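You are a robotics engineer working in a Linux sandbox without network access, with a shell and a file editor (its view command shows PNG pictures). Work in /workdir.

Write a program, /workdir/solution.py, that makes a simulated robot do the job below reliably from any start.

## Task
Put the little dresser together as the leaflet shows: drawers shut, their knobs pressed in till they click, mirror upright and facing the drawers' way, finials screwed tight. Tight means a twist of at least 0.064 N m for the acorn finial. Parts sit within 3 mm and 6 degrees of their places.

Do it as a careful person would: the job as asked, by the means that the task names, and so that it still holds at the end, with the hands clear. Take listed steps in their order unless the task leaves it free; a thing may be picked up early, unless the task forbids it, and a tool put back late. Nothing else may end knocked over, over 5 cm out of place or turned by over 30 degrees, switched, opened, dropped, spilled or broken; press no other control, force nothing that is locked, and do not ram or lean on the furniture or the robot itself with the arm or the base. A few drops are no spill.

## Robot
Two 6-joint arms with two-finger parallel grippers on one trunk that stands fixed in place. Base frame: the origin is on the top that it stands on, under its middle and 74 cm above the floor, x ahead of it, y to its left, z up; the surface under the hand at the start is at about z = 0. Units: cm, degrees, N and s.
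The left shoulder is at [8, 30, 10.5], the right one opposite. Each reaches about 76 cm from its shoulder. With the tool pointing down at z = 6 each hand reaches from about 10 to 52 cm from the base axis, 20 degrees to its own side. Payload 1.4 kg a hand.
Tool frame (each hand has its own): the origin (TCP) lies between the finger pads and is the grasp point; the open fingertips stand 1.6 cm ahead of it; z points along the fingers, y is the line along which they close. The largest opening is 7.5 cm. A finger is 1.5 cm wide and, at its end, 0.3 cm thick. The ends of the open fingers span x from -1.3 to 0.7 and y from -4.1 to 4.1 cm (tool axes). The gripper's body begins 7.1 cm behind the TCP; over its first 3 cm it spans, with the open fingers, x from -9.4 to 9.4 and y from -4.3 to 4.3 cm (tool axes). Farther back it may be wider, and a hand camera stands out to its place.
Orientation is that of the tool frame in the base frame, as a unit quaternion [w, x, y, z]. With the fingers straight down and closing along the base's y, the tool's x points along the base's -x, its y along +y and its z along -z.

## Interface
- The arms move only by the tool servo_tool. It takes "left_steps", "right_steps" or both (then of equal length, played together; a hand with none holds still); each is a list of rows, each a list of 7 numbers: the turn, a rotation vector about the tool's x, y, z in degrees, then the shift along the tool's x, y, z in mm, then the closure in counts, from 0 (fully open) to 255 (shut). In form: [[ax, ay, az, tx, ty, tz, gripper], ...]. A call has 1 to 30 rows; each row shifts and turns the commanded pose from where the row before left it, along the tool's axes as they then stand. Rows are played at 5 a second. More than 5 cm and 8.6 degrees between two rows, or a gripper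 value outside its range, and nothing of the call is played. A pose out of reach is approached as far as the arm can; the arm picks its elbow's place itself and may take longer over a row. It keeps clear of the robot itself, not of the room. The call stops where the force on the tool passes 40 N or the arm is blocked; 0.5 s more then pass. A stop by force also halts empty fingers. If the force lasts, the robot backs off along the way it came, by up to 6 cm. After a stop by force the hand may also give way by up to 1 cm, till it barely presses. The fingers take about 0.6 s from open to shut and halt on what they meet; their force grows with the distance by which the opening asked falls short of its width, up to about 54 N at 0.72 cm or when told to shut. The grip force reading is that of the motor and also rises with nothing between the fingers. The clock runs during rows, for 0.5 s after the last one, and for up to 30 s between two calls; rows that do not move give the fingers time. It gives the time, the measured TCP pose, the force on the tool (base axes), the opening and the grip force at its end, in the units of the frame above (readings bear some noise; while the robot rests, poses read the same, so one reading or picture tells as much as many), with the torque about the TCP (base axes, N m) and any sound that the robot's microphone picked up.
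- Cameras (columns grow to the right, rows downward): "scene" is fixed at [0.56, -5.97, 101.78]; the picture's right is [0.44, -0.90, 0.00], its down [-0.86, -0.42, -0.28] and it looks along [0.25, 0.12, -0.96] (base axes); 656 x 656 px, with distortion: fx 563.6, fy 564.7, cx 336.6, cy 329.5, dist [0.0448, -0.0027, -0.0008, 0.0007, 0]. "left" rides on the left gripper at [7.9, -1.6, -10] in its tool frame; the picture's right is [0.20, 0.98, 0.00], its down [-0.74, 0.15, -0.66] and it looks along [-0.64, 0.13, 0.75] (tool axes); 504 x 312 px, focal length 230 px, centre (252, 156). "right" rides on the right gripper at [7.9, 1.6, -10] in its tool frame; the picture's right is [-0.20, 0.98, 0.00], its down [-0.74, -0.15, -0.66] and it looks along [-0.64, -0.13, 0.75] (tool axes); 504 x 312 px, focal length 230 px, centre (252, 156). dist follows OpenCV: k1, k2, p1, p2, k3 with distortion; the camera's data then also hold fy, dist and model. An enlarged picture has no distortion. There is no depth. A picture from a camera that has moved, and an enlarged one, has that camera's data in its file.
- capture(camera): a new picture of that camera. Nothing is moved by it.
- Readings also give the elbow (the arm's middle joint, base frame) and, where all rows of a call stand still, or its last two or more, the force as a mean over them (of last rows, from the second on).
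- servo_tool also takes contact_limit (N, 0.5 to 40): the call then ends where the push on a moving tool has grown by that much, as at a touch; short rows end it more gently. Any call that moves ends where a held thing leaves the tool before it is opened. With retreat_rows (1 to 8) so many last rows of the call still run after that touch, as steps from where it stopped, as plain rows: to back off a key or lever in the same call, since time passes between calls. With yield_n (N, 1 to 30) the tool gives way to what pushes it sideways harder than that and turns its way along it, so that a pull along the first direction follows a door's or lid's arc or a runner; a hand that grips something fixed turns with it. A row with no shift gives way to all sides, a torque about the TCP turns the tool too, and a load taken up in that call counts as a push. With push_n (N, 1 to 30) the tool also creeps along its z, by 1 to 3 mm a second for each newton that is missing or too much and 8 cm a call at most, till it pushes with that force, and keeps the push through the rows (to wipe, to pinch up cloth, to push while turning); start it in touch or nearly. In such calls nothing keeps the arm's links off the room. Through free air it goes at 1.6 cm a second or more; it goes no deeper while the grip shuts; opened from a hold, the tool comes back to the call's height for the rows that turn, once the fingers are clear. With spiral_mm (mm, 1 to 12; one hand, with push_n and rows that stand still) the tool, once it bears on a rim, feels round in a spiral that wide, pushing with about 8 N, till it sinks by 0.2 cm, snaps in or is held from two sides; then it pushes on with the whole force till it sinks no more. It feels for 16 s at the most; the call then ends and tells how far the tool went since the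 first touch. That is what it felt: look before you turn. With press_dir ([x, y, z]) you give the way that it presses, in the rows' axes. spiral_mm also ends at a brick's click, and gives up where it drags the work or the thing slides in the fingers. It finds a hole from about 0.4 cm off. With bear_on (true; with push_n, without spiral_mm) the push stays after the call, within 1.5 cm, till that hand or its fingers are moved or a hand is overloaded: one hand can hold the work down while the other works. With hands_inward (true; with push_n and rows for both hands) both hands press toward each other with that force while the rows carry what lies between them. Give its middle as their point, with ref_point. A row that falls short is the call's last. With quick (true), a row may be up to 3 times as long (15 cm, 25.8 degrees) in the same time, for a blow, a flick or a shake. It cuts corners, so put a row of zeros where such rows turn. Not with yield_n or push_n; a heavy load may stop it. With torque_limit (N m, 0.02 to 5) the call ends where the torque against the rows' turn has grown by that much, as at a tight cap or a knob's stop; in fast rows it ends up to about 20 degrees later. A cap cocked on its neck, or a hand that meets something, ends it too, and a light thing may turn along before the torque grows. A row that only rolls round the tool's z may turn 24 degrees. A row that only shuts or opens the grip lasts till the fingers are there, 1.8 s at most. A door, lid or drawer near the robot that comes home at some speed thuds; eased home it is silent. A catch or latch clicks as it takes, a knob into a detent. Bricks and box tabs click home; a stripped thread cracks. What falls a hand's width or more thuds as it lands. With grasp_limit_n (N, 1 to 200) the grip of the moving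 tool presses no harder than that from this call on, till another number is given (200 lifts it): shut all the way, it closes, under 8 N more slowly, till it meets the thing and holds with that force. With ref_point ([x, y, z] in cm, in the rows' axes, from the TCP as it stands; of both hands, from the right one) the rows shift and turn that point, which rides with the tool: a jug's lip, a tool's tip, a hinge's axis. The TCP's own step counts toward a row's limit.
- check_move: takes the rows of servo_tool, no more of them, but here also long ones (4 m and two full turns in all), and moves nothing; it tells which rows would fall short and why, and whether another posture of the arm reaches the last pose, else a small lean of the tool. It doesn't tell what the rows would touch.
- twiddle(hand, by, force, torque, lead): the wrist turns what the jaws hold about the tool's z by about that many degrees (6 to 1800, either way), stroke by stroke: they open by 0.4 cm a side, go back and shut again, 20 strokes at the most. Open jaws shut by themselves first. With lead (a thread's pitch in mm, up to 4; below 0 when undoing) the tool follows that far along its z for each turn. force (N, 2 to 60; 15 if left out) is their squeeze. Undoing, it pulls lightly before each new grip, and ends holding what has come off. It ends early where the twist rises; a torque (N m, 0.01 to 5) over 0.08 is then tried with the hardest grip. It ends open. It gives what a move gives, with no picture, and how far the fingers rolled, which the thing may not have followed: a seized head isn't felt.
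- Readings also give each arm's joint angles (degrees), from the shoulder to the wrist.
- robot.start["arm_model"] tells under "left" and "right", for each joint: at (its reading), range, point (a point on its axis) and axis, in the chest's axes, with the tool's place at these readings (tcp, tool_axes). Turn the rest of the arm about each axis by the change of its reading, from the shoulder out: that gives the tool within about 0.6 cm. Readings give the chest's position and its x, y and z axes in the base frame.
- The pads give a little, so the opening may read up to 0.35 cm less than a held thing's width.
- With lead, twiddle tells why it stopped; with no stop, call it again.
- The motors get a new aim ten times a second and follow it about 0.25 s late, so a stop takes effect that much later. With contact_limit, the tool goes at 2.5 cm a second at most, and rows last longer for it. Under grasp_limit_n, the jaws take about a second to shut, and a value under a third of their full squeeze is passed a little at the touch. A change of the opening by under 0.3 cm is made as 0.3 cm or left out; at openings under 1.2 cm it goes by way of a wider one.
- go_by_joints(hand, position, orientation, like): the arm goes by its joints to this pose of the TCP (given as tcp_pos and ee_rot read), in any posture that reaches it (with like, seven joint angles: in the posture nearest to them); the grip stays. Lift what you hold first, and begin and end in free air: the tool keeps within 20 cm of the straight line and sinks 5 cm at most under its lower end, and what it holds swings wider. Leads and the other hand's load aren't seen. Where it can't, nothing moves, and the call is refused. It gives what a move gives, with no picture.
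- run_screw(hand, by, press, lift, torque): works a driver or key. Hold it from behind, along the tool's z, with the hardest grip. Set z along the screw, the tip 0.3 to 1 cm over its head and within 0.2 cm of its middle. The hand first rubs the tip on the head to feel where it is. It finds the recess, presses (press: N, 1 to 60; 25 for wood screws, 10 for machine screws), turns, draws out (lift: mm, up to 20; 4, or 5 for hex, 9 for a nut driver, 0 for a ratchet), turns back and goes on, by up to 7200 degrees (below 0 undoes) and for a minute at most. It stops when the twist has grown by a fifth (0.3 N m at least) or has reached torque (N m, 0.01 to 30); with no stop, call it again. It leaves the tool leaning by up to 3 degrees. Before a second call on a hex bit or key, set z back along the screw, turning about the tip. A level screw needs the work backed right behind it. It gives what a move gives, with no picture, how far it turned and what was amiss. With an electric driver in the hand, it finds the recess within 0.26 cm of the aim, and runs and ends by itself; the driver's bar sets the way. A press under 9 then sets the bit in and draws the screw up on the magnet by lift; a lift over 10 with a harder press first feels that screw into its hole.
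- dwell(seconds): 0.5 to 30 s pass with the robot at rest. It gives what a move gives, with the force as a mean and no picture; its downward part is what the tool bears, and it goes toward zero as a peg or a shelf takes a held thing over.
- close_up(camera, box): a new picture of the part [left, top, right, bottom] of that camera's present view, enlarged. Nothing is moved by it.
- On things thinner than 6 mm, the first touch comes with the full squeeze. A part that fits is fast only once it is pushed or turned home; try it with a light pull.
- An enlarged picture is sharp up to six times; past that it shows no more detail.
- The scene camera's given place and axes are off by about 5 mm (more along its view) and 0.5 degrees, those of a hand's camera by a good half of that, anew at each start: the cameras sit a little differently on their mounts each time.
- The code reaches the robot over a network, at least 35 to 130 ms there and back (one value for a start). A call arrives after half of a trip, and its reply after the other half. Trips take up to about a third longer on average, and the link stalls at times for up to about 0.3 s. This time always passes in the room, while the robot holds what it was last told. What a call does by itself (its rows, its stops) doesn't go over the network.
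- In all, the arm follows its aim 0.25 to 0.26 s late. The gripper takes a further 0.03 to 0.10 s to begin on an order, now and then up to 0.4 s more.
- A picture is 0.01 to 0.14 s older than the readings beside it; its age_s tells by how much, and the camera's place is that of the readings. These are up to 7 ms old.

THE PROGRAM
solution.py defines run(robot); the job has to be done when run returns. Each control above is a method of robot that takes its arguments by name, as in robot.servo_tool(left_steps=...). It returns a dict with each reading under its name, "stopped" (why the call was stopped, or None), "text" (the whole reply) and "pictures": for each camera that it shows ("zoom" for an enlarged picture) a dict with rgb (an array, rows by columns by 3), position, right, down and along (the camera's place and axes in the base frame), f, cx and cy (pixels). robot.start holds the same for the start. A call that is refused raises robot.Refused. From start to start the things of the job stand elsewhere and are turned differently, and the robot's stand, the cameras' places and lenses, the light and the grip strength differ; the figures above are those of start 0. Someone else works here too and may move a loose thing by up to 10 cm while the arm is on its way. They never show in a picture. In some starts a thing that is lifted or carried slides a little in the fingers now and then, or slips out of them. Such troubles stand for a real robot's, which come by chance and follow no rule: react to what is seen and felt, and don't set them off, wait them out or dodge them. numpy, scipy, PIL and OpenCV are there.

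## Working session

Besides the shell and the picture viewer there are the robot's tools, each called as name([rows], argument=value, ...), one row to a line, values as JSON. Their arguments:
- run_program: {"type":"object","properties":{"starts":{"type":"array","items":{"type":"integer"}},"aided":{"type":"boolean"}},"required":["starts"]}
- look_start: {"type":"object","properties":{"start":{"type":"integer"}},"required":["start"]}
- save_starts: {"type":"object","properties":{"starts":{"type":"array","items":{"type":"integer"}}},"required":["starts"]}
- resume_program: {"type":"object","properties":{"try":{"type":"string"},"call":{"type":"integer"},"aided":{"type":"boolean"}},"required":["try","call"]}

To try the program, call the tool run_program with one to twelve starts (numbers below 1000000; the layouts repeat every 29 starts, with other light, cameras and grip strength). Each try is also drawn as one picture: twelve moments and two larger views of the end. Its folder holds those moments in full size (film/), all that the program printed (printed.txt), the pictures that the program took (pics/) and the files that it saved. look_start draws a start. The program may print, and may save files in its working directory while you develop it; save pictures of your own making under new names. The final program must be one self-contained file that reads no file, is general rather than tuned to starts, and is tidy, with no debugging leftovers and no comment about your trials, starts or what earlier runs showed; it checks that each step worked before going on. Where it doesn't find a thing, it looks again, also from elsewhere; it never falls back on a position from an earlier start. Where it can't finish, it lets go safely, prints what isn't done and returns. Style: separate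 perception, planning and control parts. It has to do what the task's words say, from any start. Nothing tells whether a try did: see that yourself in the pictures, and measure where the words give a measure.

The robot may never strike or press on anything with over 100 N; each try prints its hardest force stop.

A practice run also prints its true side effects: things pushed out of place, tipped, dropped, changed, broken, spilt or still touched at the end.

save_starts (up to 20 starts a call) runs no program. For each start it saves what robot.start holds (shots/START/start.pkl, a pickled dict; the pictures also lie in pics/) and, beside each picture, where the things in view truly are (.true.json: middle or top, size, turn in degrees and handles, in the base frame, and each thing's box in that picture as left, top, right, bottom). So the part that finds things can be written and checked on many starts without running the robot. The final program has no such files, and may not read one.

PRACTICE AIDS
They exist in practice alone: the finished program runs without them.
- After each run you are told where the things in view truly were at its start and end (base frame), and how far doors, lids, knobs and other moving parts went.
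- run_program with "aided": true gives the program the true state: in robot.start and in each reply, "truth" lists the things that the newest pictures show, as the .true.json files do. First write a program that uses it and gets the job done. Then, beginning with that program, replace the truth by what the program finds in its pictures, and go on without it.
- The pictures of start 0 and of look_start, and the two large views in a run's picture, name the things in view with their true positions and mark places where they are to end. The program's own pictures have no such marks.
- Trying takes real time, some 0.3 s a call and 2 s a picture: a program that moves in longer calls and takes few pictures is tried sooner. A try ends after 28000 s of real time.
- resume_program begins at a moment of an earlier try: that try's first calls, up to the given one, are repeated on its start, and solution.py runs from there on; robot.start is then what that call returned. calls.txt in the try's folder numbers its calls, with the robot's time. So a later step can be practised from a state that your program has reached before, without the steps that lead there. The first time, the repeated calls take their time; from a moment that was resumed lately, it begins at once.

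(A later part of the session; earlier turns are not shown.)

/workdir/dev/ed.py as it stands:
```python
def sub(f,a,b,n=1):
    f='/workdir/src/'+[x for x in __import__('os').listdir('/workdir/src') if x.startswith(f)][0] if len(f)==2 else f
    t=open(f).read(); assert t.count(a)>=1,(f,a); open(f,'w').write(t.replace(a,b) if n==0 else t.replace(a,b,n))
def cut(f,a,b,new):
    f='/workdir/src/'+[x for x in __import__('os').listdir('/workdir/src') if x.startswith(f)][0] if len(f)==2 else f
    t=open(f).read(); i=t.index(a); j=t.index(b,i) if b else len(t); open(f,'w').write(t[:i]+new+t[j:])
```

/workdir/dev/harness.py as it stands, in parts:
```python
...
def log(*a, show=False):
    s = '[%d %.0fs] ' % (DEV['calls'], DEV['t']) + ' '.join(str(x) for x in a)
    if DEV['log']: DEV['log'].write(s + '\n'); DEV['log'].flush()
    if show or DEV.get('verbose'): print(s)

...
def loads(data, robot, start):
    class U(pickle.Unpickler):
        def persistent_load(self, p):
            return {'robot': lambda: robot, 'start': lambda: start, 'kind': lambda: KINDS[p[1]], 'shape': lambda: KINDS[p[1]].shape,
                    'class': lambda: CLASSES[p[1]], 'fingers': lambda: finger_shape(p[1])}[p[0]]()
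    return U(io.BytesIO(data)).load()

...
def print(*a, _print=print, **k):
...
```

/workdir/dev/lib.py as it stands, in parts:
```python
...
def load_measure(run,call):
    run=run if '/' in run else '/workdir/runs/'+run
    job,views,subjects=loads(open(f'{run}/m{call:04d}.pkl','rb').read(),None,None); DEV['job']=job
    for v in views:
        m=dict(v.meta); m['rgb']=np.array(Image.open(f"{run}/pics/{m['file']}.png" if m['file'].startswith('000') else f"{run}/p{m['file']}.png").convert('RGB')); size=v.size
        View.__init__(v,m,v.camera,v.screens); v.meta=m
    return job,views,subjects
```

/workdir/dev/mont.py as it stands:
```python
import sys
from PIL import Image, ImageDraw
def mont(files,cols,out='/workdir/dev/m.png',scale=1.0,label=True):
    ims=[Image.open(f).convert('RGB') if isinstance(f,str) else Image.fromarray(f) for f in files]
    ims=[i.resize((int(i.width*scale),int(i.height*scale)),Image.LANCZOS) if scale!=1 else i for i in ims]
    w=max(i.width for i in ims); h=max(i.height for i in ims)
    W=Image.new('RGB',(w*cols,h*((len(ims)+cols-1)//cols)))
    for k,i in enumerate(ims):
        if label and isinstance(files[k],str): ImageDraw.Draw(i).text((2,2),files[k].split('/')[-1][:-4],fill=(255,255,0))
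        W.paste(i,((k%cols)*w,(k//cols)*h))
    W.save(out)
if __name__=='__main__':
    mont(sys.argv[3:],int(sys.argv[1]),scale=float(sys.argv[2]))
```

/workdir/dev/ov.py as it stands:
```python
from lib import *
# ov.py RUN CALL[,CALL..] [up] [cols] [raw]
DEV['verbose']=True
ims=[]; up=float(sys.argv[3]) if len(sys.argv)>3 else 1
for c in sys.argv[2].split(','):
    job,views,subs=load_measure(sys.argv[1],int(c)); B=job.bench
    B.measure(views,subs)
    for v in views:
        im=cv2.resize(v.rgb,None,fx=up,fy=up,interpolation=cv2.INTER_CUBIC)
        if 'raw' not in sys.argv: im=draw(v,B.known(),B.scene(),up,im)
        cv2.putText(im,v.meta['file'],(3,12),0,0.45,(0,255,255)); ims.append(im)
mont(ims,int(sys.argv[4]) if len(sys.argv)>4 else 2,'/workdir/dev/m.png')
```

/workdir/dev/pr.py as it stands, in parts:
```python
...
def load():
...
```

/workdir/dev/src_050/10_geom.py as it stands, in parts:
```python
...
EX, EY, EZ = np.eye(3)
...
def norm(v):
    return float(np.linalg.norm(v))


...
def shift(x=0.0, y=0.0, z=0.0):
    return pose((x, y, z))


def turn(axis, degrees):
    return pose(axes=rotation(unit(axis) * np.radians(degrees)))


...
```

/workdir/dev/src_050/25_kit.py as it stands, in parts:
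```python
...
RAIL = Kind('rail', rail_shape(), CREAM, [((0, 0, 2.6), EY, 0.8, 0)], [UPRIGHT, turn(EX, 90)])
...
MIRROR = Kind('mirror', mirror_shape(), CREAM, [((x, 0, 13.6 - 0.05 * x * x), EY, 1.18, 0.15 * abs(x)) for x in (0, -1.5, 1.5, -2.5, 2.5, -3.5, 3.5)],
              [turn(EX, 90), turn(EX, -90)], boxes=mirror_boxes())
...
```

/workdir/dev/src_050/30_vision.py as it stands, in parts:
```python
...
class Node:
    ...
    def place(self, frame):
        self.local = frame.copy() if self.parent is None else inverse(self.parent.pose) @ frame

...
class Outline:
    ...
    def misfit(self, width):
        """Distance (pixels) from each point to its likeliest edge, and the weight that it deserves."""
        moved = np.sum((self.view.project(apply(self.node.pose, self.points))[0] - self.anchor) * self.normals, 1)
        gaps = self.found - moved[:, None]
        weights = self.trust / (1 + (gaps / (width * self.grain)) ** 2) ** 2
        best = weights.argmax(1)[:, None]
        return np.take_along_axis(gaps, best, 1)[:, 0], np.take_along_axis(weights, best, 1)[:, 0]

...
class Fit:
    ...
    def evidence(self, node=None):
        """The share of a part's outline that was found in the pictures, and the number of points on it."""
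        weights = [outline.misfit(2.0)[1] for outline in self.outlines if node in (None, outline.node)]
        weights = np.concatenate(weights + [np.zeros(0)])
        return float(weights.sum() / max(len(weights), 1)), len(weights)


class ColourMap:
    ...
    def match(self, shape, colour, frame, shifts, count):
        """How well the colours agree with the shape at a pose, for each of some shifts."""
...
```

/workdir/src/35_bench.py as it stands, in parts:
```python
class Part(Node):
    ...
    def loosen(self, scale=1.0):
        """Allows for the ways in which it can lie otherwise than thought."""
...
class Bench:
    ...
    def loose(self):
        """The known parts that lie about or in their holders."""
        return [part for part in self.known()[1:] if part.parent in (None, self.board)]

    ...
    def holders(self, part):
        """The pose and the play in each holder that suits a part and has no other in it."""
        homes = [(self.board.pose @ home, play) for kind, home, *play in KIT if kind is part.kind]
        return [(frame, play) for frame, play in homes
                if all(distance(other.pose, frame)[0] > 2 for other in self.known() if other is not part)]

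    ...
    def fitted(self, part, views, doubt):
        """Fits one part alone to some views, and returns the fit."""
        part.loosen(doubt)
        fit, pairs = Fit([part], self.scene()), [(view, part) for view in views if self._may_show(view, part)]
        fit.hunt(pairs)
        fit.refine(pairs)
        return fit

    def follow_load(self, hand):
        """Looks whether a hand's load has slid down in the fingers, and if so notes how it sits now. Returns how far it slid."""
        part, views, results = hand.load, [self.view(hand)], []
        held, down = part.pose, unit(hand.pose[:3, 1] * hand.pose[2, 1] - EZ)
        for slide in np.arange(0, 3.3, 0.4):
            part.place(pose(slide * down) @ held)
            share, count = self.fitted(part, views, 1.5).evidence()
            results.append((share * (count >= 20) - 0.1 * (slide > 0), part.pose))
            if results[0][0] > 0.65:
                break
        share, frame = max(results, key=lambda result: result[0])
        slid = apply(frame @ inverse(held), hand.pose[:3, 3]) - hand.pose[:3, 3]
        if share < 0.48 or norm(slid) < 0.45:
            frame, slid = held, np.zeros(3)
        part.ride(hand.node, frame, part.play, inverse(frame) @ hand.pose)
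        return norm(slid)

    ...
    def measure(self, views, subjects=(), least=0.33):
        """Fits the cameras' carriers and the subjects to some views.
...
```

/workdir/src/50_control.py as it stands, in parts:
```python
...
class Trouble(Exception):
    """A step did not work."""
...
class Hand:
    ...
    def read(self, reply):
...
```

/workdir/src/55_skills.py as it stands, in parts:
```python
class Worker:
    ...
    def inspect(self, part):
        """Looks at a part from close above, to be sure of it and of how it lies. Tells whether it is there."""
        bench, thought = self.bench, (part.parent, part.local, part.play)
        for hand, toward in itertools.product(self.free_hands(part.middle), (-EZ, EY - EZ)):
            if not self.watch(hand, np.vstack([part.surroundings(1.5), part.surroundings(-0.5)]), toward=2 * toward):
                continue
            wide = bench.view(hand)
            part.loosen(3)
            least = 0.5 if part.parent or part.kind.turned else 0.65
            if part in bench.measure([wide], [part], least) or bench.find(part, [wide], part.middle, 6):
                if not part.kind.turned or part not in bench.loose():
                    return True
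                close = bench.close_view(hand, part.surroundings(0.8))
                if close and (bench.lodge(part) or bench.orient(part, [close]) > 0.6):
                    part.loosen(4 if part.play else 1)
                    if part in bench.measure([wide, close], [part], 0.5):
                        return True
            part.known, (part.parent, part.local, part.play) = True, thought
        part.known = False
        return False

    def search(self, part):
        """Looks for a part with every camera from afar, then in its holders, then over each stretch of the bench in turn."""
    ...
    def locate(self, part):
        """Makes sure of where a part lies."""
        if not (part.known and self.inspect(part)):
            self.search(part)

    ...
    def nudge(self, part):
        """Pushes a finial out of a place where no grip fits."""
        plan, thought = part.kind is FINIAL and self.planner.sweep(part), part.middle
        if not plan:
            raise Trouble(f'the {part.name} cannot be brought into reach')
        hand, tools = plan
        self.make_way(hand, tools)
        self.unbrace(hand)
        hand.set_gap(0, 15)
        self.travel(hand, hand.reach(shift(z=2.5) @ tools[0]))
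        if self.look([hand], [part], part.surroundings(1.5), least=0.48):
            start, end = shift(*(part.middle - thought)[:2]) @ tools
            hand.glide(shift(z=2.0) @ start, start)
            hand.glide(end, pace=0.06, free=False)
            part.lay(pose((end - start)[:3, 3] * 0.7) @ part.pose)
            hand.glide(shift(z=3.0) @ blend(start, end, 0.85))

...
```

```bash
cd /workdir/dev; cat > e56.py <<'EOF'
from ed import *
sub('55', """            part.loosen(3)
            least =""", """            if part.parent is bench.board and part.kind in (RAIL, MIRROR):
                bench.try_leans(part, [wide])
            part.loosen(3)
            least =""")
sub('55', """        if not plan:
            raise Trouble(f'the {part.name} cannot be brought into reach')
""", """        if not plan:
            for other in self.bench.loose():
                if norm(other.middle - thought) < 13:
                    self.locate(other)
            raise Trouble(f'the {part.name} cannot be brought into reach')
""")
sub('35', """    def follow_load(self, hand):""", """    def try_leans(self, part, views):
        \"\"\"Tries a part in its slot upright and leaning to either side, and keeps the pose that shows best.\"\"\"
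        results = []
        for (home, _), lean in itertools.product(self.holders(part), (0, 16, -16)):
            part.place(home @ shift(y=lean / 70) @ turn(EX, lean))
            results.append((self.fitted(part, views, 2).evidence()[0] - 0.03 * bool(lean), part.pose))
        if results:
            part.place(max(results, key=lambda result: result[0])[1])

    def follow_load(self, hand):""")
EOF
python3 e56.py; cd ..; cat dev/lg.sh; dev/lg.sh 050_start26 195 275 'glide|gap|near limit|travel' 190 | head -70
```

```text
#!/bin/bash
# lg.sh RUN FROMCALL TOCALL [grep -v pattern]
awk -v a=$2 -v b=$3 '/^\[/{n=substr($1,2)+0; if(n>=a&&n<=b)print}' /workdir/runs/$1/log.txt | grep -v "${4:-zzzz}" | sed 's/  */ /g; s/\[ /[/g; s/ \]/]/g' | cut -c1-${5:-190}
[195 307s] glide left want [-0.24 -0.14 0.34 0.03 1.09 0.02] left [0.16 -0.03 0.23 -0.04 0.13 -0.07] err [0.09 0.17 -0.08]
[196 309s] glide left want [0.16 -0.03 0.23 -0.04 0.13 -0.07] left [-0.15 -0.03 -0.37 0.08 -0.19 -0.05] err [-0.08 -0.23 0.17]
[197 309s] measure 1 knob ev 0.89/251 mv 0.09/0.3 drawer ev 0.79/153 mv 0.08/0.2 chest ev 0.78/92 mv 0.06/0.1 hands 0.10/0.1 0.00/0.0 cpu 0.2
[197 309s] check knob in -0.23 tip -0.23 aside [-0.18 0. -0.28] turn [-0.3 -0.4 0.5]
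[198 310s] glide left want [0.01 -0.4 -0.27 0.17 -0.58 -0.25] left [0.01 -0.43 -0.07 -0.33 -0.63 -0.15] err [-0.08 -0.25 0.25]
[199 311s] glide left want [0.01 -0.43 -0.07 -0.33 -0.63 -0.15] left [0.01 -0.32 -0.06 0.25 -0.3 -0.06] err [-0.08 0.01 0.18]
[200 312s] glide left want [0.01 -0.32 -0.06 0.25 -0.3 -0.06] left [0.01 -0.32 0.05 -0.17 0.21 -0.06] err [0.08 -0.04 0.22]
[201 312s] measure 1 knob ev 0.88/254 mv 0.08/0.3 drawer ev 0.80/154 mv 0.16/0.2 chest ev 0.76/81 mv 0.10/0.2 hands 0.07/0.1 0.00/0.0 cpu 0.2
[201 312s] check knob in -0.66 tip -0.66 aside [-0.04 0. -0.27] turn [0.2 0.6 0.3]
[202 314s] glide left want [0.19 -0.16 -0.11 -0.29 0.51 -0.12] left [0.09 -0.16 -0.12 0.22 0.11 0.08] err [0.08 0.05 0.16]
[203 315s] glide left want [0.09 -0.16 -0.12 0.22 0.11 0.08] left [0.09 -0.16 -0.12 0.13 0.11 0.08] err [0.09 0.01 0.16]
[204 316s] glide left want [0.09 -0.16 -0.12 0.13 0.11 0.08] left [0.09 -0.16 -0.01 -0.08 0.11 0.08] err [0.1 -0.01 0.12]
[205 316s] measure 1 knob ev 0.90/253 mv 0.05/0.2 drawer ev 0.83/147 mv 0.06/0.0 chest ev 0.78/89 mv 0.04/0.0 hands 0.05/0.1 0.00/0.0 cpu 0.2
[205 316s] check knob in -0.47 tip -0.47 aside [0.04 0. -0.1] turn [0.1 0.1 0.2]
[206 318s] glide left want [0.95 0.01 -0.14 -0.68 -0.22 -1.06] left [0.46 0.11 0.49 -0.54 -0.11 -0.16] err [0.23 0.2 -0.29]
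[207 322s] press left [2. 0. -0.] (0.1, 14) moved [0.03 0.15 -0.25] turned [0. 0.2 -0.2]
[208 325s] press left [2. 0. -0.] (0.25, 14) moved [-0.02 0.03 0.02] turned [-0. 0.2 -0.1]
[209 329s] press left [2. 0. -0.] (0.45, 14) moved [0.04 0.01 0.12] turned [-0.3 0.3 -0.]
[210 329s] measure 1 knob ev 0.91/247 mv 0.16/0.5 drawer ev 0.84/146 mv 0.47/0.4 chest ev 0.73/94 mv 0.20/0.2 hands 0.15/0.3 0.00/0.0 cpu 0.2
[210 329s] check knob in 0.52 tip 0.52 aside [0.01 0. -0.03] turn [-0.4 0.3 -0.1]
[212 332s] measure 1 knob ev 0.91/243 mv 0.05/0.2 drawer ev 0.88/156 mv 0.08/0.2 chest ev 0.73/94 mv 0.08/0.1 hands 0.04/0.1 0.00/0.0 cpu 0.2
[212 332s] check knob in 0.53 tip 0.53 aside [-0.18 0. -0.04] turn [0. 0.3 0.2]
[214 334s] measure 1 knob ev 0.91/242 mv 0.07/0.1 drawer ev 0.85/149 mv 0.03/0.1 chest ev 0.71/92 mv 0.03/0.1 hands 0.06/0.1 0.00/0.0 cpu 0.2
[214 334s] check knob in 0.53 tip 0.53 aside [-0.18 0. -0.04] turn [0.2 0.3 0.3]
[216 337s] measure 1 knob ev 0.91/241 mv 0.06/0.2 drawer ev 0.88/147 mv 0.01/0.1 chest ev 0.72/93 mv 0.01/0.1 hands 0.05/0.1 0.00/0.0 cpu 0.2
[216 337s] check knob in 0.54 tip 0.54 aside [-0.18 0. -0.04] turn [0.4 0.3 0.3]
[218 340s] measure 1 knob ev 0.91/241 mv 0.09/0.3 drawer ev 0.86/157 mv 0.05/0.2 chest ev 0.73/93 mv 0.02/0.1 hands 0.08/0.2 0.00/0.0 cpu 0.2
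[218 340s] check knob in 0.54 tip 0.54 aside [-0.19 0. -0.03] turn [0.3 0.5 0.1]
[220 343s] measure 1 knob ev 0.90/242 mv 0.07/0.2 drawer ev 0.87/145 mv 0.03/0.1 chest ev 0.71/94 mv 0.02/0.0 hands 0.06/0.2 0.00/0.0 cpu 0.2
[220 343s] check knob in 0.54 tip 0.54 aside [-0.19 0. -0.03] turn [0.2 0.4 0.1]
[222 346s] measure 1 knob ev 0.90/241 mv 0.06/0.1 drawer ev 0.88/148 mv 0.04/0.1 chest ev 0.73/94 mv 0.02/0.1 hands 0.06/0.1 0.00/0.0 cpu 0.2
[222 346s] check knob in 0.53 tip 0.53 aside [-0.19 0. -0.03] turn [0.3 0.5 0.1]
[224 349s] measure 1 knob ev 0.90/241 mv 0.06/0.2 drawer ev 0.87/149 mv 0.03/0.2 chest ev 0.72/95 mv 0.03/0.1 hands 0.06/0.1 0.00/0.0 cpu 0.2
[224 349s] check knob in 0.53 tip 0.53 aside [-0.19 0. -0.02] turn [0.2 0.5 0.]
[227 353s] gap left 3.44 None -> 3.44 0.1
[228 355s] glide left want [-0. -1.41 -5.14 6.55 0. 0.] left [-0.1 -0.13 0.2 0.01 -0. 0.09] err [-0.09 0.04 -0.02]
[228 355s] TROUBLE knob 1: the knob did not click < put_knob click_in
[232 359s] glide right want [0. -0.41 -3.98 4.4 -0. -0.] left [0.15 -0.37 0.03 0.24 0. 0.02] err [-0.17 0.04 0.22]
[238 359s] measure 4 hands 0.08/0.1 0.33/0.4 cpu 0.1
[238 359s] review che 0.84/670 kno 0.00/0 rai 0.79/94 pos 0.72/112 pos 0.00/0 mir 0.69/430 fin 0.00/0 fin 0.00/0 [] cpu 0.6
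[238 359s] take knob left z [0.86 0.03 -0.52] x [-0.52 -0.02 -0.86] depth 1.42 score 7.77
[239 361s] gap left 3.4 None -> 3.44 0.0
[240 363s] travel left to [25.6 -3.94 9.44] q [-77. 15. 16. -48. 57. 70.] left [-0.14 0.12 0.29 -0.06 0.27 0.1] cpu 0.0
[244 363s] measure 4 hands 0.12/0.2 0.02/0.0 cpu 0.1
[244 363s] review che 0.80/671 kno 0.00/0 rai 0.76/73 pos 0.65/158 pos 0.00/0 mir 0.66/400 fin 0.00/0 fin 0.00/0 [] cpu 0.5
[246 363s] measure 2 knob ev 0.00/0 mv 0.00/0.0 ABSENT hands 0.20/0.3 0.00/0.0 cpu 0.4
[246 363s] near limit right [35.6 22.5 -22.5 -4. 1.6 30.7]
[247 369s] travel right to [34.3 -11.61 12.23] q [37. 23. -12. -11. 0. 29.] left [0.24 0.69 0.15 -0.07 0.07 0.51] cpu 0.0
[248 369s] measure 1 knob ev 0.00/0 mv 0.00/0.0 ABSENT hands 0.00/0.0 0.10/0.3 cpu 0.2
[248 369s] find knob True 0.78 [27.13 -4. 1.61] cpu 0.1
[249 369s] orient knob 0.76 [27.11 -3.94 1.61] [1. 0.06 -0.03] was [1. 0.03 -0.03]
[249 369s] measure 2 knob ev 0.76/265 mv 0.03/0.0 hands 0.00/0.0 0.02/0.0 cpu 0.1
[249 369s] TROUBLE knob 1: the knob is not where it was < put_knob take approach
[257 372s] measure 4 hands 0.04/0.1 0.02/0.0 cpu 0.1
[257 372s] review che 0.82/548 kno 0.77/136 kno 0.58/45 rai 0.77/65 pos 0.74/74 pos 0.00/0 mir 0.70/654 fin 0.00/0 fin 0.88/11 [] cpu 0.6
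[258 372s] measure 1 knob ev 0.74/69 mv 0.03/1.5 hands 0.00/0.0 0.01/0.0 cpu 0.1
[259 372s] orient knob 0.78 [27.13 -3.94 1.61] [1. 0.06 -0.03] was [1. 0.08 -0.04]
[259 372s] measure 2 knob ev 0.78/261 mv 0.03/0.2 hands 0.00/0.0 0.01/0.0 cpu 0.1
[259 372s] take knob left z [0.69 0.04 -0.73] x [-0.73 -0.04 -0.69] depth 1.42 score 7.43
[260 375s] gap left 3.4 None -> 3.44 0.1
[261 376s] travel left to [22.98 -4.23 5.86] q [-76. 19. 13. -42. 42. 75.] left [0.5 0.93 -0.24 0.02 -0.92 -0.42] cpu 0.0
[265 376s] measure 4 hands 0.17/0.2 0.03/0.1 cpu 0.2
[265 376s] review che 0.81/575 kno 0.76/134 kno 0.56/45 rai 0.73/76 pos 0.73/186 pos 0.00/0 mir 0.70/597 fin 0.00/0 fin 0.86/12 [] cpu 0.8
[267 376s] measure 2 knob ev 0.84/235 mv 0.14/3.3 hands 0.06/0.1 0.00/0.0 cpu 0.2
[268 380s] glide left want [1.19 1.02 3.82 -7.34 1.37 -4.45] left [-0.13 0.34 -0.14 0.11 0.53 -0.07] err [0.05 0.01 -0.08]
[269 380s] measure 1 knob ev 0.90/168 mv 0.02/0.7 hands 0.12/0.2 0.00/0.0 cpu 0.1
[270 382s] glide left want [1.72 1.54 2.12 -5.41 0.85 -2.75] left [0.24 -0.05 0.26 -0.2 -0.14 0.08] err [0.09 0.12 -0.1]
[271 383s] glide left want [0.24 -0.05 0.26 -0.2 -0.14 0.08] left [-0.09 -0.06 0.17 0.1 0.16 0.28] err [-0.05 0.08 -0.03]
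[272 384s] gap left 0 54 -> 1.84 50.0
[273 386s] glide left want [0. -1.34 -1.89 3.22 0. 0.] left [-0.09 -1.19 -0.1 -0.09 -0.04 0.1] err [0. -0.26 0.8]
```

```bash
cd /workdir/dev; python3 ov.py 050_start26 205,210 2 2 | tail -5; grep -E "^\[(20[0-9]|21[0-9]|22[0-9])," ../runs/050_start26/truth.txt | python3 -c "
import sys,json
for l in sys.stdin:
    c,t,T=json.loads(l)
    if c in (205,210,212,224): print(c,[(x[0][-8:],x[1]) for x in T if 'drawer' in x[0] or 'chest' in x[0]])"
```

```text
[0 0s]   measure 1 knob ev 0.90/253 mv 0.05/0.2 drawer ev 0.83/147 mv 0.06/0.0 chest ev 0.78/89 mv 0.04/0.0 hands 0.05/0.1 0.00/0.0 cpu 0.4
[0 0s]   measure 1 knob ev 0.91/247 mv 0.16/0.5 drawer ev 0.84/146 mv 0.47/0.4 chest ev 0.73/94 mv 0.20/0.2 hands 0.15/0.3 0.00/0.0 cpu 0.4
205 [('al chest', [35.8, 1.5, 4.9]), ('e drawer', [34.6, -3.8, 4.6]), ('e drawer', [34.3, 6.7, 4.6]), ('wer knob', [24.4, 32.6, 2.4]), ('wer knob', [27.4, -4.0, 4.6])]
210 [('al chest', [35.8, 1.5, 4.9]), ('e drawer', [34.6, -3.9, 4.6]), ('e drawer', [34.3, 6.7, 4.6]), ('wer knob', [24.4, 32.6, 2.4]), ('wer knob', [27.7, -4.1, 4.9])]
212 [('al chest', [35.8, 1.5, 4.9]), ('e drawer', [34.6, -3.9, 4.6]), ('e drawer', [34.3, 6.7, 4.6]), ('wer knob', [24.4, 32.6, 2.4]), ('wer knob', [27.7, -4.1, 4.9])]
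224 [('al chest', [35.9, 1.5, 4.9]), ('e drawer', [34.7, -3.9, 4.6]), ('e drawer', [34.4, 6.7, 4.6]), ('wer knob', [24.4, 32.6, 2.4]), ('wer knob', [27.9, -4.1, 5.0])]
```

View /workdir/dev/m.png

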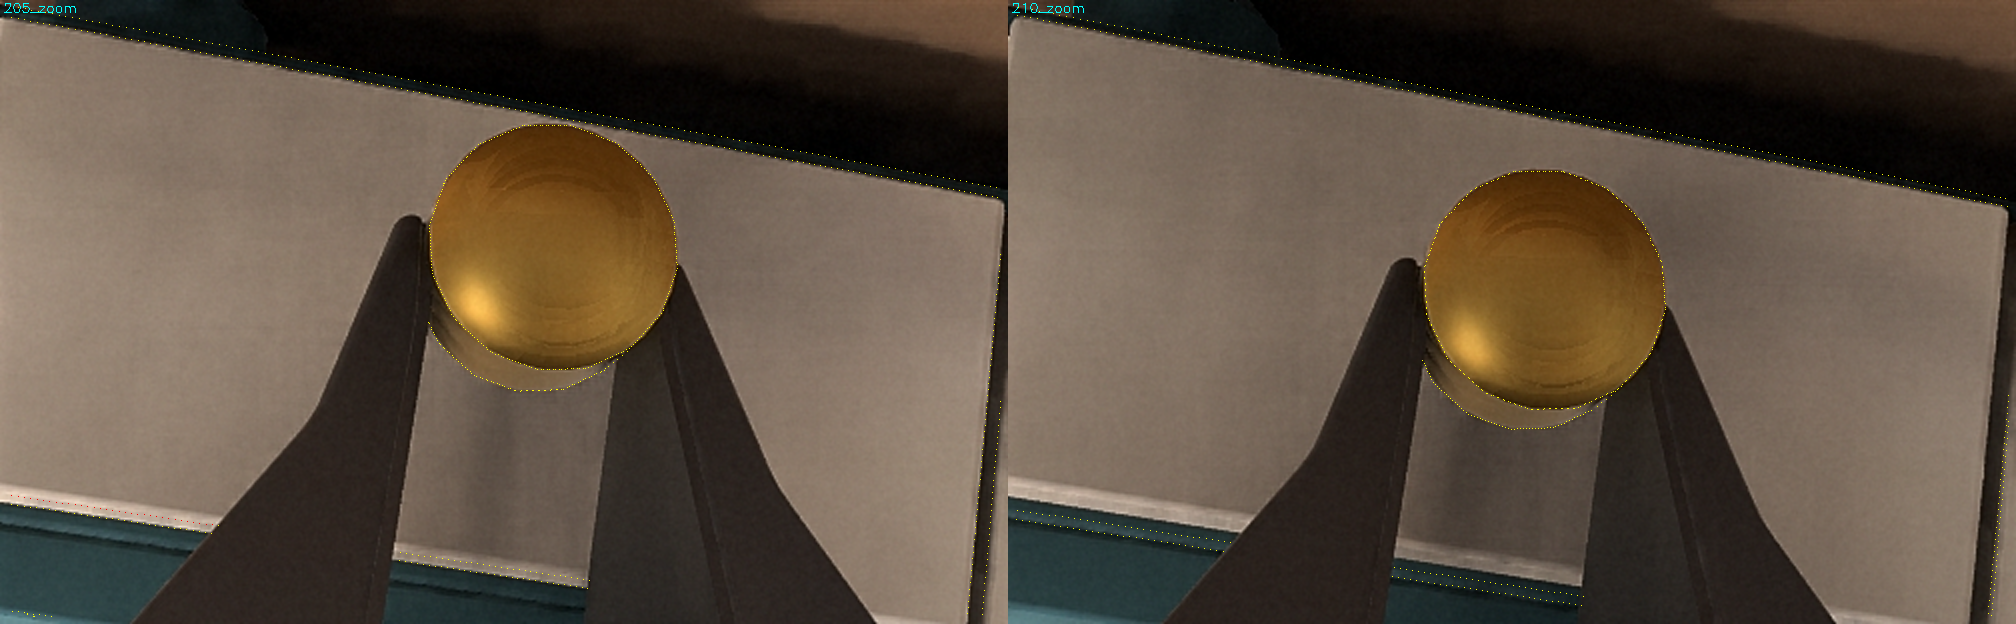

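```bash
cd /workdir; dev/lg.sh 050_start27 690 735 'glide|near limit|travel' 210 | tail -32; python3 - <<'EOF'
import json
for l in open('runs/050_start27/truth.txt'):
    c,t,T=json.loads(l)
    if 712<=c<=735: print(c,[(x[0][-6:],x[1],x[3]) for x in T if ('finial' in x[0] and x[1][2]>5) or 'post' in x[0]])
EOF
```

```text
[704 1044s] TRUE mirror [([35.8, 1.3, 18.6], 9)]
[704 1044s] glide left want [0.01 0. -0.6 0.63 -0. -0.03] left [0.02 0. -0.24 0.12 -0. -0.04] err [0.03 0.01 0.11]
[705 1046s] glide left want [-0.12 -0.41 -0.16 0.09 1.02 -0.28] left [-0.03 0.24 -0.16 0.13 0.57 -0.24] err [0.06 0.02 -0.21]
[706 1047s] glide left want [-0.03 0.24 -0.16 0.13 0.57 -0.24] left [-0.02 0.17 0.12 -0. 0.06 0.02] err [0.02 -0.01 -0.16]
[707 1048s] glide left want [-0.02 0.17 0.12 -0. 0.06 0.02] left [-0.02 -0.23 0.12 -0.19 0.04 0.52] err [-0.01 -0. 0.05]
[709 1048s] measure 2 finial ev 0.80/272 mv 0.03/0.2 post ev 0.50/338 mv 0.08/0.4 chest ev 0.85/58 mv 0.08/0.1 post ev 0.00/0 mv 0.08/0.1 ABSENT mirror ev 0.43/278 mv 0.17/0.9 hands 0.04/0.1 0.03/0.0 cpu 0.6
[709 1048s] check finial in -0.30 tip -0.30 aside [0.09 -0.09 0.] turn [-0.6 -0.2 -0.]
[710 1051s] glide left want [0.2 0.57 0.54 -0.15 -0.26 -0.37] left [-0.09 0.14 0.17 -0.09 0.74 0.46] err [0.05 -0. -0.37]
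[711 1054s] press left [-0. -0. -1.5] (0.1, 14) moved [-0.1 -0.11 -0.01] turned [-0.7 -0.5 -0.3]
[712 1058s] press left [-0. -0. -1.5] (0.25, 14) moved [0.04 -0. 0.01] turned [-0.7 -0.4 -0.1]
[713 1062s] TRUE mirror [([35.8, 1.3, 18.6], 8)]
[713 1062s] press left [-0. -0. -1.5] (0.45, 14) moved [-0.02 0.04 -0.03] turned [-0.8 -0.5 -0.2]
[715 1062s] measure 2 finial ev 0.81/273 mv 0.08/0.1 post ev 0.49/306 mv 0.03/0.4 chest ev 0.85/56 mv 0.04/0.1 post ev 0.00/0 mv 0.05/0.1 ABSENT mirror ev 0.46/277 mv 0.05/0.3 hands 0.09/0.2 0.06/0.1 cpu 0.6
[715 1062s] check finial in -0.18 tip -0.18 aside [0.11 -0.13 0.] turn [-0.6 0.8 -0.3]
[717 1066s] glide left want [0.02 0.01 -0.73 0.76 -0. -0.05] left [0.02 0.01 -0.27 0.27 -0. -0.05] err [0.01 0.01 0.11]
[718 1068s] glide left want [0.64 0.75 -1.31 2.06 0.75 -1.07] left [-0.04 0.08 0.05 -0.47 0.13 0.51] err [0.14 -0.01 -0.1]
[719 1069s] glide left want [-0.04 0.08 0.05 -0.47 0.13 0.51] left [-0.03 0.09 0.25 0.26 -0.15 -0.32] err [-0.11 -0.03 -0.12]
[720 1070s] glide left want [-0.03 0.09 0.25 0.26 -0.15 -0.32] left [-0.04 0.09 -0.16 0.15 -0.07 -0.21] err [-0. -0.02 0.05]
[722 1070s] measure 2 finial ev 0.79/275 mv 0.11/0.2 post ev 0.49/310 mv 0.08/0.8 chest ev 0.86/60 mv 0.03/0.0 post ev 0.00/0 mv 0.03/0.0 ABSENT mirror ev 0.49/277 mv 0.18/1.2 hands 0.10/0.2 0.06/0.1 cpu 0.6
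[722 1070s] check finial in -0.36 tip -0.36 aside [-0.05 -0.08 0.] turn [-0.6 -0.7 -0.1]
[723 1073s] glide left want [0.61 0.83 -0.37 1.11 -0.77 -1.13] left [-0.01 0.24 0.04 -0.06 -0.29 0.15] err [0.08 -0.02 -0.05]
[725 1073s] measure 2 finial ev 0.80/271 mv 0.06/0.3 post ev 0.49/316 mv 0.07/0.2 chest ev 0.85/64 mv 0.01/0.1 post ev 0.00/0 mv 0.00/0.1 ABSENT mirror ev 0.48/285 mv 0.13/0.7 hands 0.07/0.2 0.02/0.0 cpu 0.6
[725 1073s] check finial in -0.29 tip -0.29 aside [-0.36 0.03 0.] turn [-0. -0.3 -0.2]
[726 1076s] glide left want [-0.1 -0.27 1.53 -1.97 -0.32 0.81] left [0.17 -0.17 0.17 -0.27 -0.1 0.04] err [0.03 0.09 0.04]
[727 1079s] TRUE mirror [([35.8, 1.3, 18.6], 9)]
[727 1079s] press left [-0.1 -0.1 -1.5] (0.1, 14) moved [-0.04 0.01 -0.57] turned [0.7 0.5 -0.1]
[729 1079s] measure 2 finial ev 0.81/281 mv 0.15/0.3 post ev 0.48/267 mv 0.05/0.2 chest ev 0.82/75 mv 0.05/0.2 post ev 0.00/0 mv 0.07/0.2 ABSENT mirror ev 0.49/300 mv 0.06/0.1 hands 0.15/0.2 0.06/0.1 cpu 0.6
[729 1079s] check finial in 0.73 tip 0.73 aside [-0.43 0.14 0.] turn [0.6 -0.5 0.2]
[731 1082s] REPLY ['heard: thud'] None ['heard', 'truth']
[731 1082s] gap left 3.87 None -> 3.87 0.0
[732 1084s] glide left want [5.03 2.87 -6.21 13.26 0.26 -11.12] left [0.06 0.32 -0.06 0.21 -0.01 -0.3] err [0.05 0.04 -0.12]
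[732 1084s] TROUBLE finial 1: the finial has fallen off < put_finial
712 [('r post', [36.0, 9.5, 15.0], 0), ('r post', [35.8, -7.1, 15.0], 0), ('finial', [36.5, 10.7, 24.4], 4)]
713 [('r post', [36.0, 9.5, 15.0], 0), ('r post', [35.8, -7.0, 15.0], 0), ('finial', [36.5, 10.8, 24.4], 4)]
714 [('r post', [35.9, 9.5, 15.0], 0), ('r post', [35.8, -7.0, 15.0], 0), ('finial', [36.5, 10.8, 24.4], 4)]
715 [('r post', [35.9, 9.5, 15.0], 0), ('r post', [35.8, -7.0, 15.0], 0), ('finial', [36.4, 10.8, 24.4], 4)]
716 [('r post', [36.0, 9.5, 15.0], 0), ('r post', [35.8, -7.0, 15.0], 0), ('finial', [36.5, 10.8, 24.4], 4)]
717 [('r post', [35.9, 9.5, 15.0], 0), ('r post', [35.8, -7.0, 15.0], 0), ('finial', [36.5, 10.7, 24.6], 4)]
718 [('r post', [35.9, 9.5, 15.0], 0), ('r post', [35.8, -7.0, 15.0], 0), ('finial', [36.5, 11.0, 24.6], 4)]
719 [('r post', [35.9, 9.5, 15.0], 0), ('r post', [35.8, -7.0, 15.0], 0), ('finial', [36.7, 11.0, 24.6], 4)]
720 [('r post', [35.9, 9.5, 15.0], 0), ('r post', [35.8, -7.0, 15.0], 0), ('finial', [36.6, 11.0, 24.5], 4)]
721 [('r post', [35.9, 9.5, 15.0], 0), ('r post', [35.8, -7.0, 15.0], 0), ('finial', [36.6, 11.0, 24.5], 4)]
722 [('r post', [35.9, 9.5, 15.0], 0), ('r post', [35.8, -7.0, 15.0], 0), ('finial', [36.6, 11.0, 24.5], 4)]
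723 [('r post', [35.9, 9.5, 15.0], 0), ('r post', [35.8, -7.0, 15.0], 0), ('finial', [36.7, 11.3, 24.4], 5)]
724 [('r post', [35.9, 9.5, 15.0], 0), ('r post', [35.8, -7.0, 15.0], 0), ('finial', [36.7, 11.3, 24.4], 5)]
725 [('r post', [35.9, 9.5, 15.0], 0), ('r post', [35.8, -7.0, 15.0], 0), ('finial', [36.7, 11.3, 24.4], 5)]
726 [('r post', [35.9, 9.5, 15.0], 0), ('r post', [35.8, -7.0, 15.0], 0), ('finial', [36.8, 11.3, 23.9], 5)]
727 [('r post', [35.9, 9.5, 15.0], 0), ('r post', [35.8, -7.0, 15.0], 0), ('finial', [36.8, 11.3, 23.4], 5)]
728 [('r post', [35.9, 9.5, 15.0], 0), ('r post', [35.8, -7.0, 15.0], 0), ('finial', [36.8, 11.3, 23.4], 5)]
729 [('r post', [35.9, 9.5, 15.0], 0), ('r post', [35.8, -7.0, 15.0], 0), ('finial', [36.8, 11.3, 23.4], 5)]
730 [('r post', [35.9, 9.5, 15.0], 0), ('r post', [35.8, -7.0, 15.0], 0), ('finial', [36.8, 11.3, 23.4], 5)]
731 [('r post', [35.9, 9.5, 15.0], 0), ('r post', [35.8, -7.0, 15.0], 0)]
732 [('r post', [35.9, 9.5, 15.0], 0), ('r post', [35.8, -7.0, 15.0], 0)]
733 [('r post', [35.9, 9.5, 15.0], 0), ('r post', [35.8, -7.0, 15.0], 0)]
734 [('r post', [35.9, 9.5, 15.0], 0), ('r post', [35.8, -7.0, 15.0], 0)]
735 [('r post', [35.9, 9.5, 15.0], 0), ('r post', [35.8, -7.0, 15.0], 0)]
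```

```bash
cd /workdir/dev; python3 ov.py 050_start27 715 1.5 2 | tail -2; cd ..; dev/lg.sh 050_start27 672 704 'glide|near limit|TRUE' 250 | tail -22; for r in runs/050_start*; do grep -B1 "check finial" $r/log.txt | grep -oE "finial ev [^ ]* mv [^ ]* post ev [0-9.]+" | awk '{print $NF}' | sort -n | awk '{a[NR]=$1} END{printf "%s-%s-%s  ", a[1], a[int(NR/2)+1], a[NR]}'; done
```

```text
[0 0s]   measure 2 finial ev 0.81/273 mv 0.08/0.1 post ev 0.49/306 mv 0.03/0.4 chest ev 0.85/56 mv 0.04/0.1 post ev 0.00/0 mv 0.05/0.1 ABSENT mirror ev 0.46/277 mv 0.05/0.3 hands 0.09/0.2 0.06/0.1 cpu 1.0
[687 1016s] measure 4 finial ev 0.59/347 mv 0.14/1.8 post ev 0.44/481 mv 0.13/1.4 chest ev 0.78/142 mv 0.13/0.3 post ev 0.00/0 mv 0.17/0.3 ABSENT mirror ev 0.50/540 mv 0.32/1.6 hands 0.13/0.6 0.20/0.3 cpu 2.2
[687 1016s] check finial in -2.05 tip -2.05 aside [0.45 -0.39 0.] turn [-1.6 -2.7 0.4]
[688 1021s] glide left want [1.5 2.09 3.41 -1.58 -3.01 -2.94] left [0.41 0.48 -0.58 0.76 0.17 -0.12] err [0.22 0.23 -0.05]
[689 1022s] glide left want [0.41 0.48 -0.58 0.76 0.17 -0.12] left [0.1 -0.06 0.42 -0.51 0.06 0.17] err [0.05 0.06 -0.17]
[690 1023s] glide left want [0.1 -0.06 0.42 -0.51 0.06 0.17] left [0.09 0.04 0.02 0.08 0.06 -0.43] err [-0.01 0.05 -0.05]
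[692 1023s] measure 2 finial ev 0.56/267 mv 0.20/0.4 post ev 0.45/316 mv 0.05/0.8 chest ev 0.83/64 mv 0.04/0.3 post ev 0.00/0 mv 0.09/0.3 ABSENT mirror ev 0.47/323 mv 0.12/0.6 hands 0.14/0.1 0.07/0.1 cpu 0.6
[692 1023s] check finial in -0.20 tip -0.20 aside [0.29 -0.11 0.] turn [-0.1 -0.9 -0.2]
[693 1025s] glide left want [0.74 0.3 -0.05 0.62 -0.92 -0.9] left [-0.08 0.05 -0.1 -0.21 -0.12 0.] err [0.05 -0.05 0.06]
[694 1026s] glide left want [-0.08 0.05 -0.1 -0.21 -0.12 0.] left [-0.07 0.14 -0.08 0.36 0.11 0.02] err [-0.03 -0.03 -0.08]
[696 1026s] measure 2 finial ev 0.56/265 mv 0.03/0.2 post ev 0.42/349 mv 0.04/0.2 chest ev 0.85/52 mv 0.03/0.1 post ev 0.00/0 mv 0.03/0.1 ABSENT mirror ev 0.49/308 mv 0.19/1.1 hands 0.03/0.1 0.04/0.1 cpu 0.6
[696 1026s] check finial in -0.44 tip -0.44 aside [-0.01 0.02 0.] turn [-0.7 -0. -0.1]
[697 1029s] TRUE mirror [([35.9, 1.3, 18.6], 6)]
[697 1029s] glide left want [-0.04 0.11 1.23 -0.97 -0.05 0.39] left [-0.05 0. 0.58 -0.75 0.14 0.34] err [0.04 -0.02 -0.29]
[698 1033s] TRUE mirror [([35.9, 1.3, 18.6], 7)]
[698 1033s] press left [-0.1 -0. -1.5] (0.1, 14) moved [-0.07 -0.15 0.03] turned [-0.6 -0.1 -0.1]
[699 1036s] TRUE mirror [([35.8, 1.3, 18.6], 8)]
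[699 1036s] press left [-0.1 -0. -1.5] (0.25, 14) moved [-0.09 -0.01 -0.] turned [-0.7 -0.2 -0.2]
[700 1040s] press left [-0.1 -0. -1.5] (0.45, 14) moved [0. 0.06 -0.01] turned [-0.7 0.1 -0.1]
[702 1040s] measure 2 finial ev 0.82/271 mv 0.20/0.2 post ev 0.44/344 mv 0.07/0.7 chest ev 0.84/65 mv 0.06/0.1 post ev 0.00/0 mv 0.07/0.1 ABSENT mirror ev 0.41/285 mv 0.58/4.2 hands 0.19/0.2 0.12/0.2 cpu 0.8
[702 1040s] check finial in -0.17 tip -0.17 aside [0.09 0.19 0.] turn [0.7 0.8 -0.]
[704 1044s] TRUE mirror [([35.8, 1.3, 18.6], 9)]
[704 1044s] glide left want [0.01 0. -0.6 0.63 -0. -0.03] left [0.02 0. -0.24 0.12 -0. -0.04] err [0.03 0.01 0.11]
0.51-0.67-0.85  0.55-0.68-0.73  0.68-0.70-0.78  0.68-0.71-0.73  --  0.63-0.66-0.70  --  0.51-0.72-0.78  0.44-0.52-0.78  0.42-0.55-0.69  0.60-0.71-0.76  0.51-0.62-0.70  
```

View /workdir/dev/m.png

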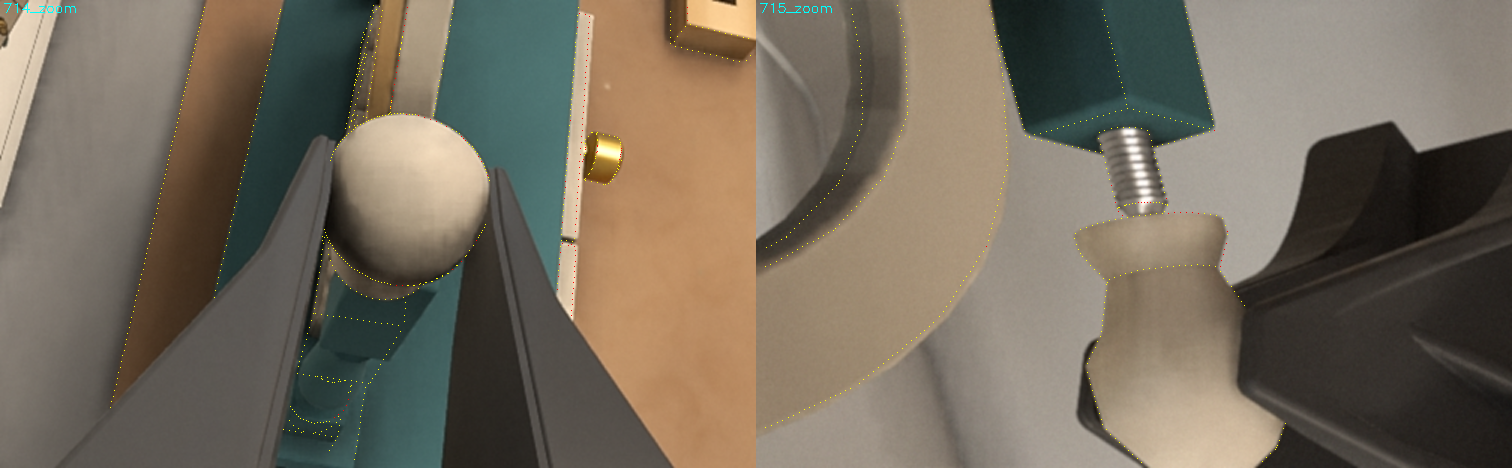

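```bash
cd /workdir; cat > dev/s9.py <<'EOF'
import glob,re,json,numpy as np
for r in sorted(glob.glob('/workdir/runs/0(48|50)_start*'.replace('(48|50)','[45][680]'))):
    try: L=open(r+'/log.txt').read().split('\n'); T={}
    except: continue
    try:
        for l in open(r+'/truth.txt'):
            c,t,x=json.loads(l); T[c]=x
    except: pass
    out=[];last=None;n=0;first=None
    for l in L:
        m=re.match(r'\[(\d+) .*check finial in (\S+) tip \S+ aside \[(.*?)\]',l)
        if m:
            c=int(m[1]); x=T.get(c,[]); f=[a for a in x if 'finial' in a[0] and a[1][2]>22.9]; p=[a for a in x if 'post' in a[0]]; e=np.nan
            if f and len(p)==2:
                P=np.array([a[1][:2] for a in p]); d=P[0]-P[1]; d/=np.linalg.norm(d); S=[P[0]+0.5*d,P[1]-0.5*d]
                F=max(f,key=lambda a:a[1][2])[1]; e=min(np.linalg.norm(F[:2]-s) for s in S)
            last=(float(m[2]),np.linalg.norm(np.array(m[3].split(),float)),e); n+=1
            if n==2: first=last
        if last and re.search(r'gap \w+ 3\.\d+ None',l):
            out.append('n%d 2nd(%.1f/%.1f) in %.2f (%.1f/%.1f)'%(n,*(first or last)[1:],*last)); last=None; n=0; first=None
    if out: print(r[-11:],' | '.join(out))
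EOF
python3 dev/s9.py
```

```text
/046_start0 n5 2nd(0.0/0.1) in 0.41 (0.0/0.0)
046_start10 n3 2nd(0.0/0.1) in 0.35 (0.2/0.0) | n24 2nd(0.3/0.7) in 0.16 (0.1/0.4) | n20 2nd(0.2/0.5) in 0.13 (0.1/0.4) | n5 2nd(0.2/0.1) in 0.39 (0.0/0.1)
046_start14 n4 2nd(0.5/0.3) in 0.25 (0.2/0.5)
046_start16 n5 2nd(0.2/0.3) in 0.42 (0.0/0.1)
/046_start3 n4 2nd(0.2/0.1) in 0.41 (0.3/0.1) | n4 2nd(0.3/0.4) in 0.40 (0.1/0.0)
/046_start8 n4 2nd(0.0/0.1) in 0.41 (0.0/0.0)
/048_start0 n1 2nd(0.1/0.2) in -0.21 (0.1/0.2)
048_start11 n3 2nd(0.1/0.1) in 0.39 (0.0/0.1) | n22 2nd(0.1/0.2) in 0.51 (0.3/0.1)
048_start12 n5 2nd(0.3/0.3) in 0.39 (0.1/0.1) | n4 2nd(0.2/0.6) in 0.59 (0.2/0.8) | n3 2nd(0.0/0.1) in 0.37 (0.0/0.1)
048_start14 n4 2nd(0.3/0.3) in 0.42 (0.0/0.0) | n7 2nd(0.2/0.3) in 0.41 (0.0/0.1)
048_start17 n5 2nd(0.3/0.2) in 0.70 (0.1/0.1) | n14 2nd(0.1/0.5) in 0.57 (0.4/0.1)
048_start19 n3 2nd(0.0/0.1) in 0.38 (0.0/0.1) | n6 2nd(0.1/0.1) in 0.40 (0.0/0.2)
/048_start2 n5 2nd(0.1/0.2) in 0.39 (0.0/0.1) | n4 2nd(0.2/0.2) in 0.39 (0.0/0.2)
/048_start5 n4 2nd(0.1/0.0) in 0.42 (0.2/0.1) | n4 2nd(0.1/0.2) in 0.39 (0.0/0.1)
/048_start7 n7 2nd(0.0/0.0) in 0.37 (0.0/0.0) | n23 2nd(0.3/0.9) in 0.39 (0.0/0.1)
/048_start8 n5 2nd(0.2/0.1) in 0.41 (0.0/0.1) | n4 2nd(0.2/0.1) in 0.38 (0.0/0.1)
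050_start17 n4 2nd(0.1/nan) in 0.41 (0.0/nan) | n4 2nd(0.3/0.4) in 0.32 (0.4/0.1)
/050_start2 n4 2nd(0.1/0.2) in 0.40 (0.1/0.1) | n4 2nd(0.4/0.4) in 0.59 (0.0/0.0)
050_start20 n5 2nd(0.1/0.1) in 0.39 (0.0/0.1) | n8 2nd(0.2/0.4) in 0.38 (0.0/0.1)
050_start21 n5 2nd(0.3/0.2) in 0.40 (0.0/0.1) | n4 2nd(0.1/0.0) in 0.40 (0.0/0.2)
050_start23 n20 2nd(0.1/0.2) in 0.40 (0.1/0.0) | n4 2nd(0.3/0.3) in 0.40 (0.0/0.1)
050_start25 n10 2nd(0.2/0.5) in 0.44 (0.3/0.0) | n5 2nd(0.1/0.3) in 0.40 (0.2/0.0)
050_start26 n3 2nd(0.1/0.1) in 0.40 (0.0/0.0) | n13 2nd(0.3/0.4) in 0.32 (0.2/0.1)
050_start27 n9 2nd(0.3/0.7) in 0.73 (0.5/1.6) | n24 2nd(0.2/0.1) in 0.38 (0.0/0.2) | n6 2nd(0.1/0.3) in 0.34 (0.0/0.1)
050_start28 n4 2nd(0.5/0.5) in 0.40 (0.0/0.1) | n20 2nd(0.3/0.5) in 0.49 (0.3/0.1)
/050_start9 n5 2nd(0.2/0.1) in 0.53 (0.1/0.1) | n19 2nd(0.1/0.4) in 0.39 (0.0/0.0)
```

```bash
cd /workdir/dev; cat > s10.py <<'EOF'
from lib import *
for c in (687,692,715):
  for k in (1,6,20):
    job,views,subj=load_measure('050_start27',c); b=job.bench; h=[h for h in job.link.hands if h.load][0]
    h.offset_cov,h.node.cov=k*h.offset_cov,k*h.node.cov
    sd=np.sqrt(np.diag(h.node.cov)); b.measure(views,subj); f=b.last_fit
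    print(c,k,'sd',sd[:3],np.degrees(sd[3:]),'rel',(h.load.middle-job.seat.entry)[:2],[(o.node.name[:4],views.index(o.view),round(float(o.misfit(2.0)[1].mean()),2),len(o.points)) for o in f.outlines if o.node.name[:4] in('post','mirr')])
EOF
python3 s10.py; grep -E "^\[(687|692|715)," ../runs/050_start27/truth.txt | python3 -c "
import sys,json
for l in sys.stdin:
    c,t,T=json.loads(l); print(c,[(x[0][-6:],x[1],x[3]) for x in T if ('finial' in x[0] and x[1][2]>5) or 'post' in x[0]])"
```

```text
687 1 sd [0.27 0.2  0.22] [0.46 0.38 0.68] rel [-0.32 -0.47] [('post', 0, 0.37, 58), ('mirr', 0, 0.7, 141), ('post', 1, 0.65, 81), ('mirr', 1, 0.52, 135), ('post', 2, 0.23, 183), ('mirr', 2, 0.53, 42), ('post', 3, 0.59, 159), ('mirr', 3, 0.36, 222)]
687 6 sd [0.65 0.48 0.53] [1.12 0.94 1.67] rel [-0.3  -0.59] [('post', 0, 0.36, 62), ('post', 0, 0.49, 24), ('mirr', 0, 0.75, 138), ('post', 1, 0.65, 77), ('mirr', 1, 0.55, 138), ('post', 2, 0.24, 191), ('mirr', 2, 0.76, 39), ('post', 3, 0.61, 160), ('mirr', 3, 0.35, 236)]
687 20 sd [1.19 0.88 0.98] [2.05 1.72 3.04] rel [-0.1  -0.22] [('post', 0, 0.37, 55), ('post', 0, 0.48, 22), ('mirr', 0, 0.73, 142), ('post', 1, 0.66, 77), ('mirr', 1, 0.51, 137), ('post', 2, 0.25, 163), ('mirr', 2, 0.53, 44), ('post', 3, 0.65, 157), ('mirr', 3, 0.4, 220)]
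692 1 sd [0.14 0.11 0.12] [0.22 0.21 0.36] rel [-0.04 -0.26] [('post', 0, 0.32, 159), ('mirr', 0, 0.7, 99), ('post', 1, 0.59, 157), ('mirr', 1, 0.38, 224)]
692 6 sd [0.34 0.27 0.29] [0.54 0.52 0.89] rel [-0.05 -0.54] [('post', 0, 0.33, 172), ('mirr', 0, 0.73, 96), ('post', 1, 0.6, 158), ('mirr', 1, 0.37, 224)]
692 20 sd [0.62 0.48 0.53] [0.99 0.94 1.62] rel [0.22 0.09] [('post', 0, 0.32, 171), ('mirr', 0, 0.72, 97), ('post', 1, 0.6, 153), ('mirr', 1, 0.41, 225)]
715 1 sd [0.09 0.06 0.07] [0.14 0.17 0.24] rel [-0.08 -0.03] [('post', 0, 0.28, 133), ('mirr', 0, 0.84, 83), ('post', 1, 0.65, 173), ('mirr', 1, 0.3, 194)]
715 6 sd [0.22 0.16 0.17] [0.34 0.41 0.58] rel [-0.08 -0.03] [('post', 0, 0.3, 138), ('mirr', 0, 0.82, 80), ('post', 1, 0.65, 174), ('mirr', 1, 0.3, 198)]
715 20 sd [0.4  0.29 0.32] [0.62 0.75 1.06] rel [-0.08 -0.03] [('post', 0, 0.28, 134), ('mirr', 0, 0.84, 80), ('post', 1, 0.65, 171), ('mirr', 1, 0.3, 197)]
687 [('r post', [35.9, 9.5, 15.0], 0), ('r post', [35.8, -7.1, 15.0], 0), ('finial', [36.3, 9.8, 26.1], 1)]
692 [('r post', [35.9, 9.5, 15.0], 0), ('r post', [35.8, -7.1, 15.0], 0), ('finial', [36.6, 10.2, 24.4], 3)]
715 [('r post', [35.9, 9.5, 15.0], 0), ('r post', [35.8, -7.0, 15.0], 0), ('finial', [36.4, 10.8, 24.4], 4)]
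```

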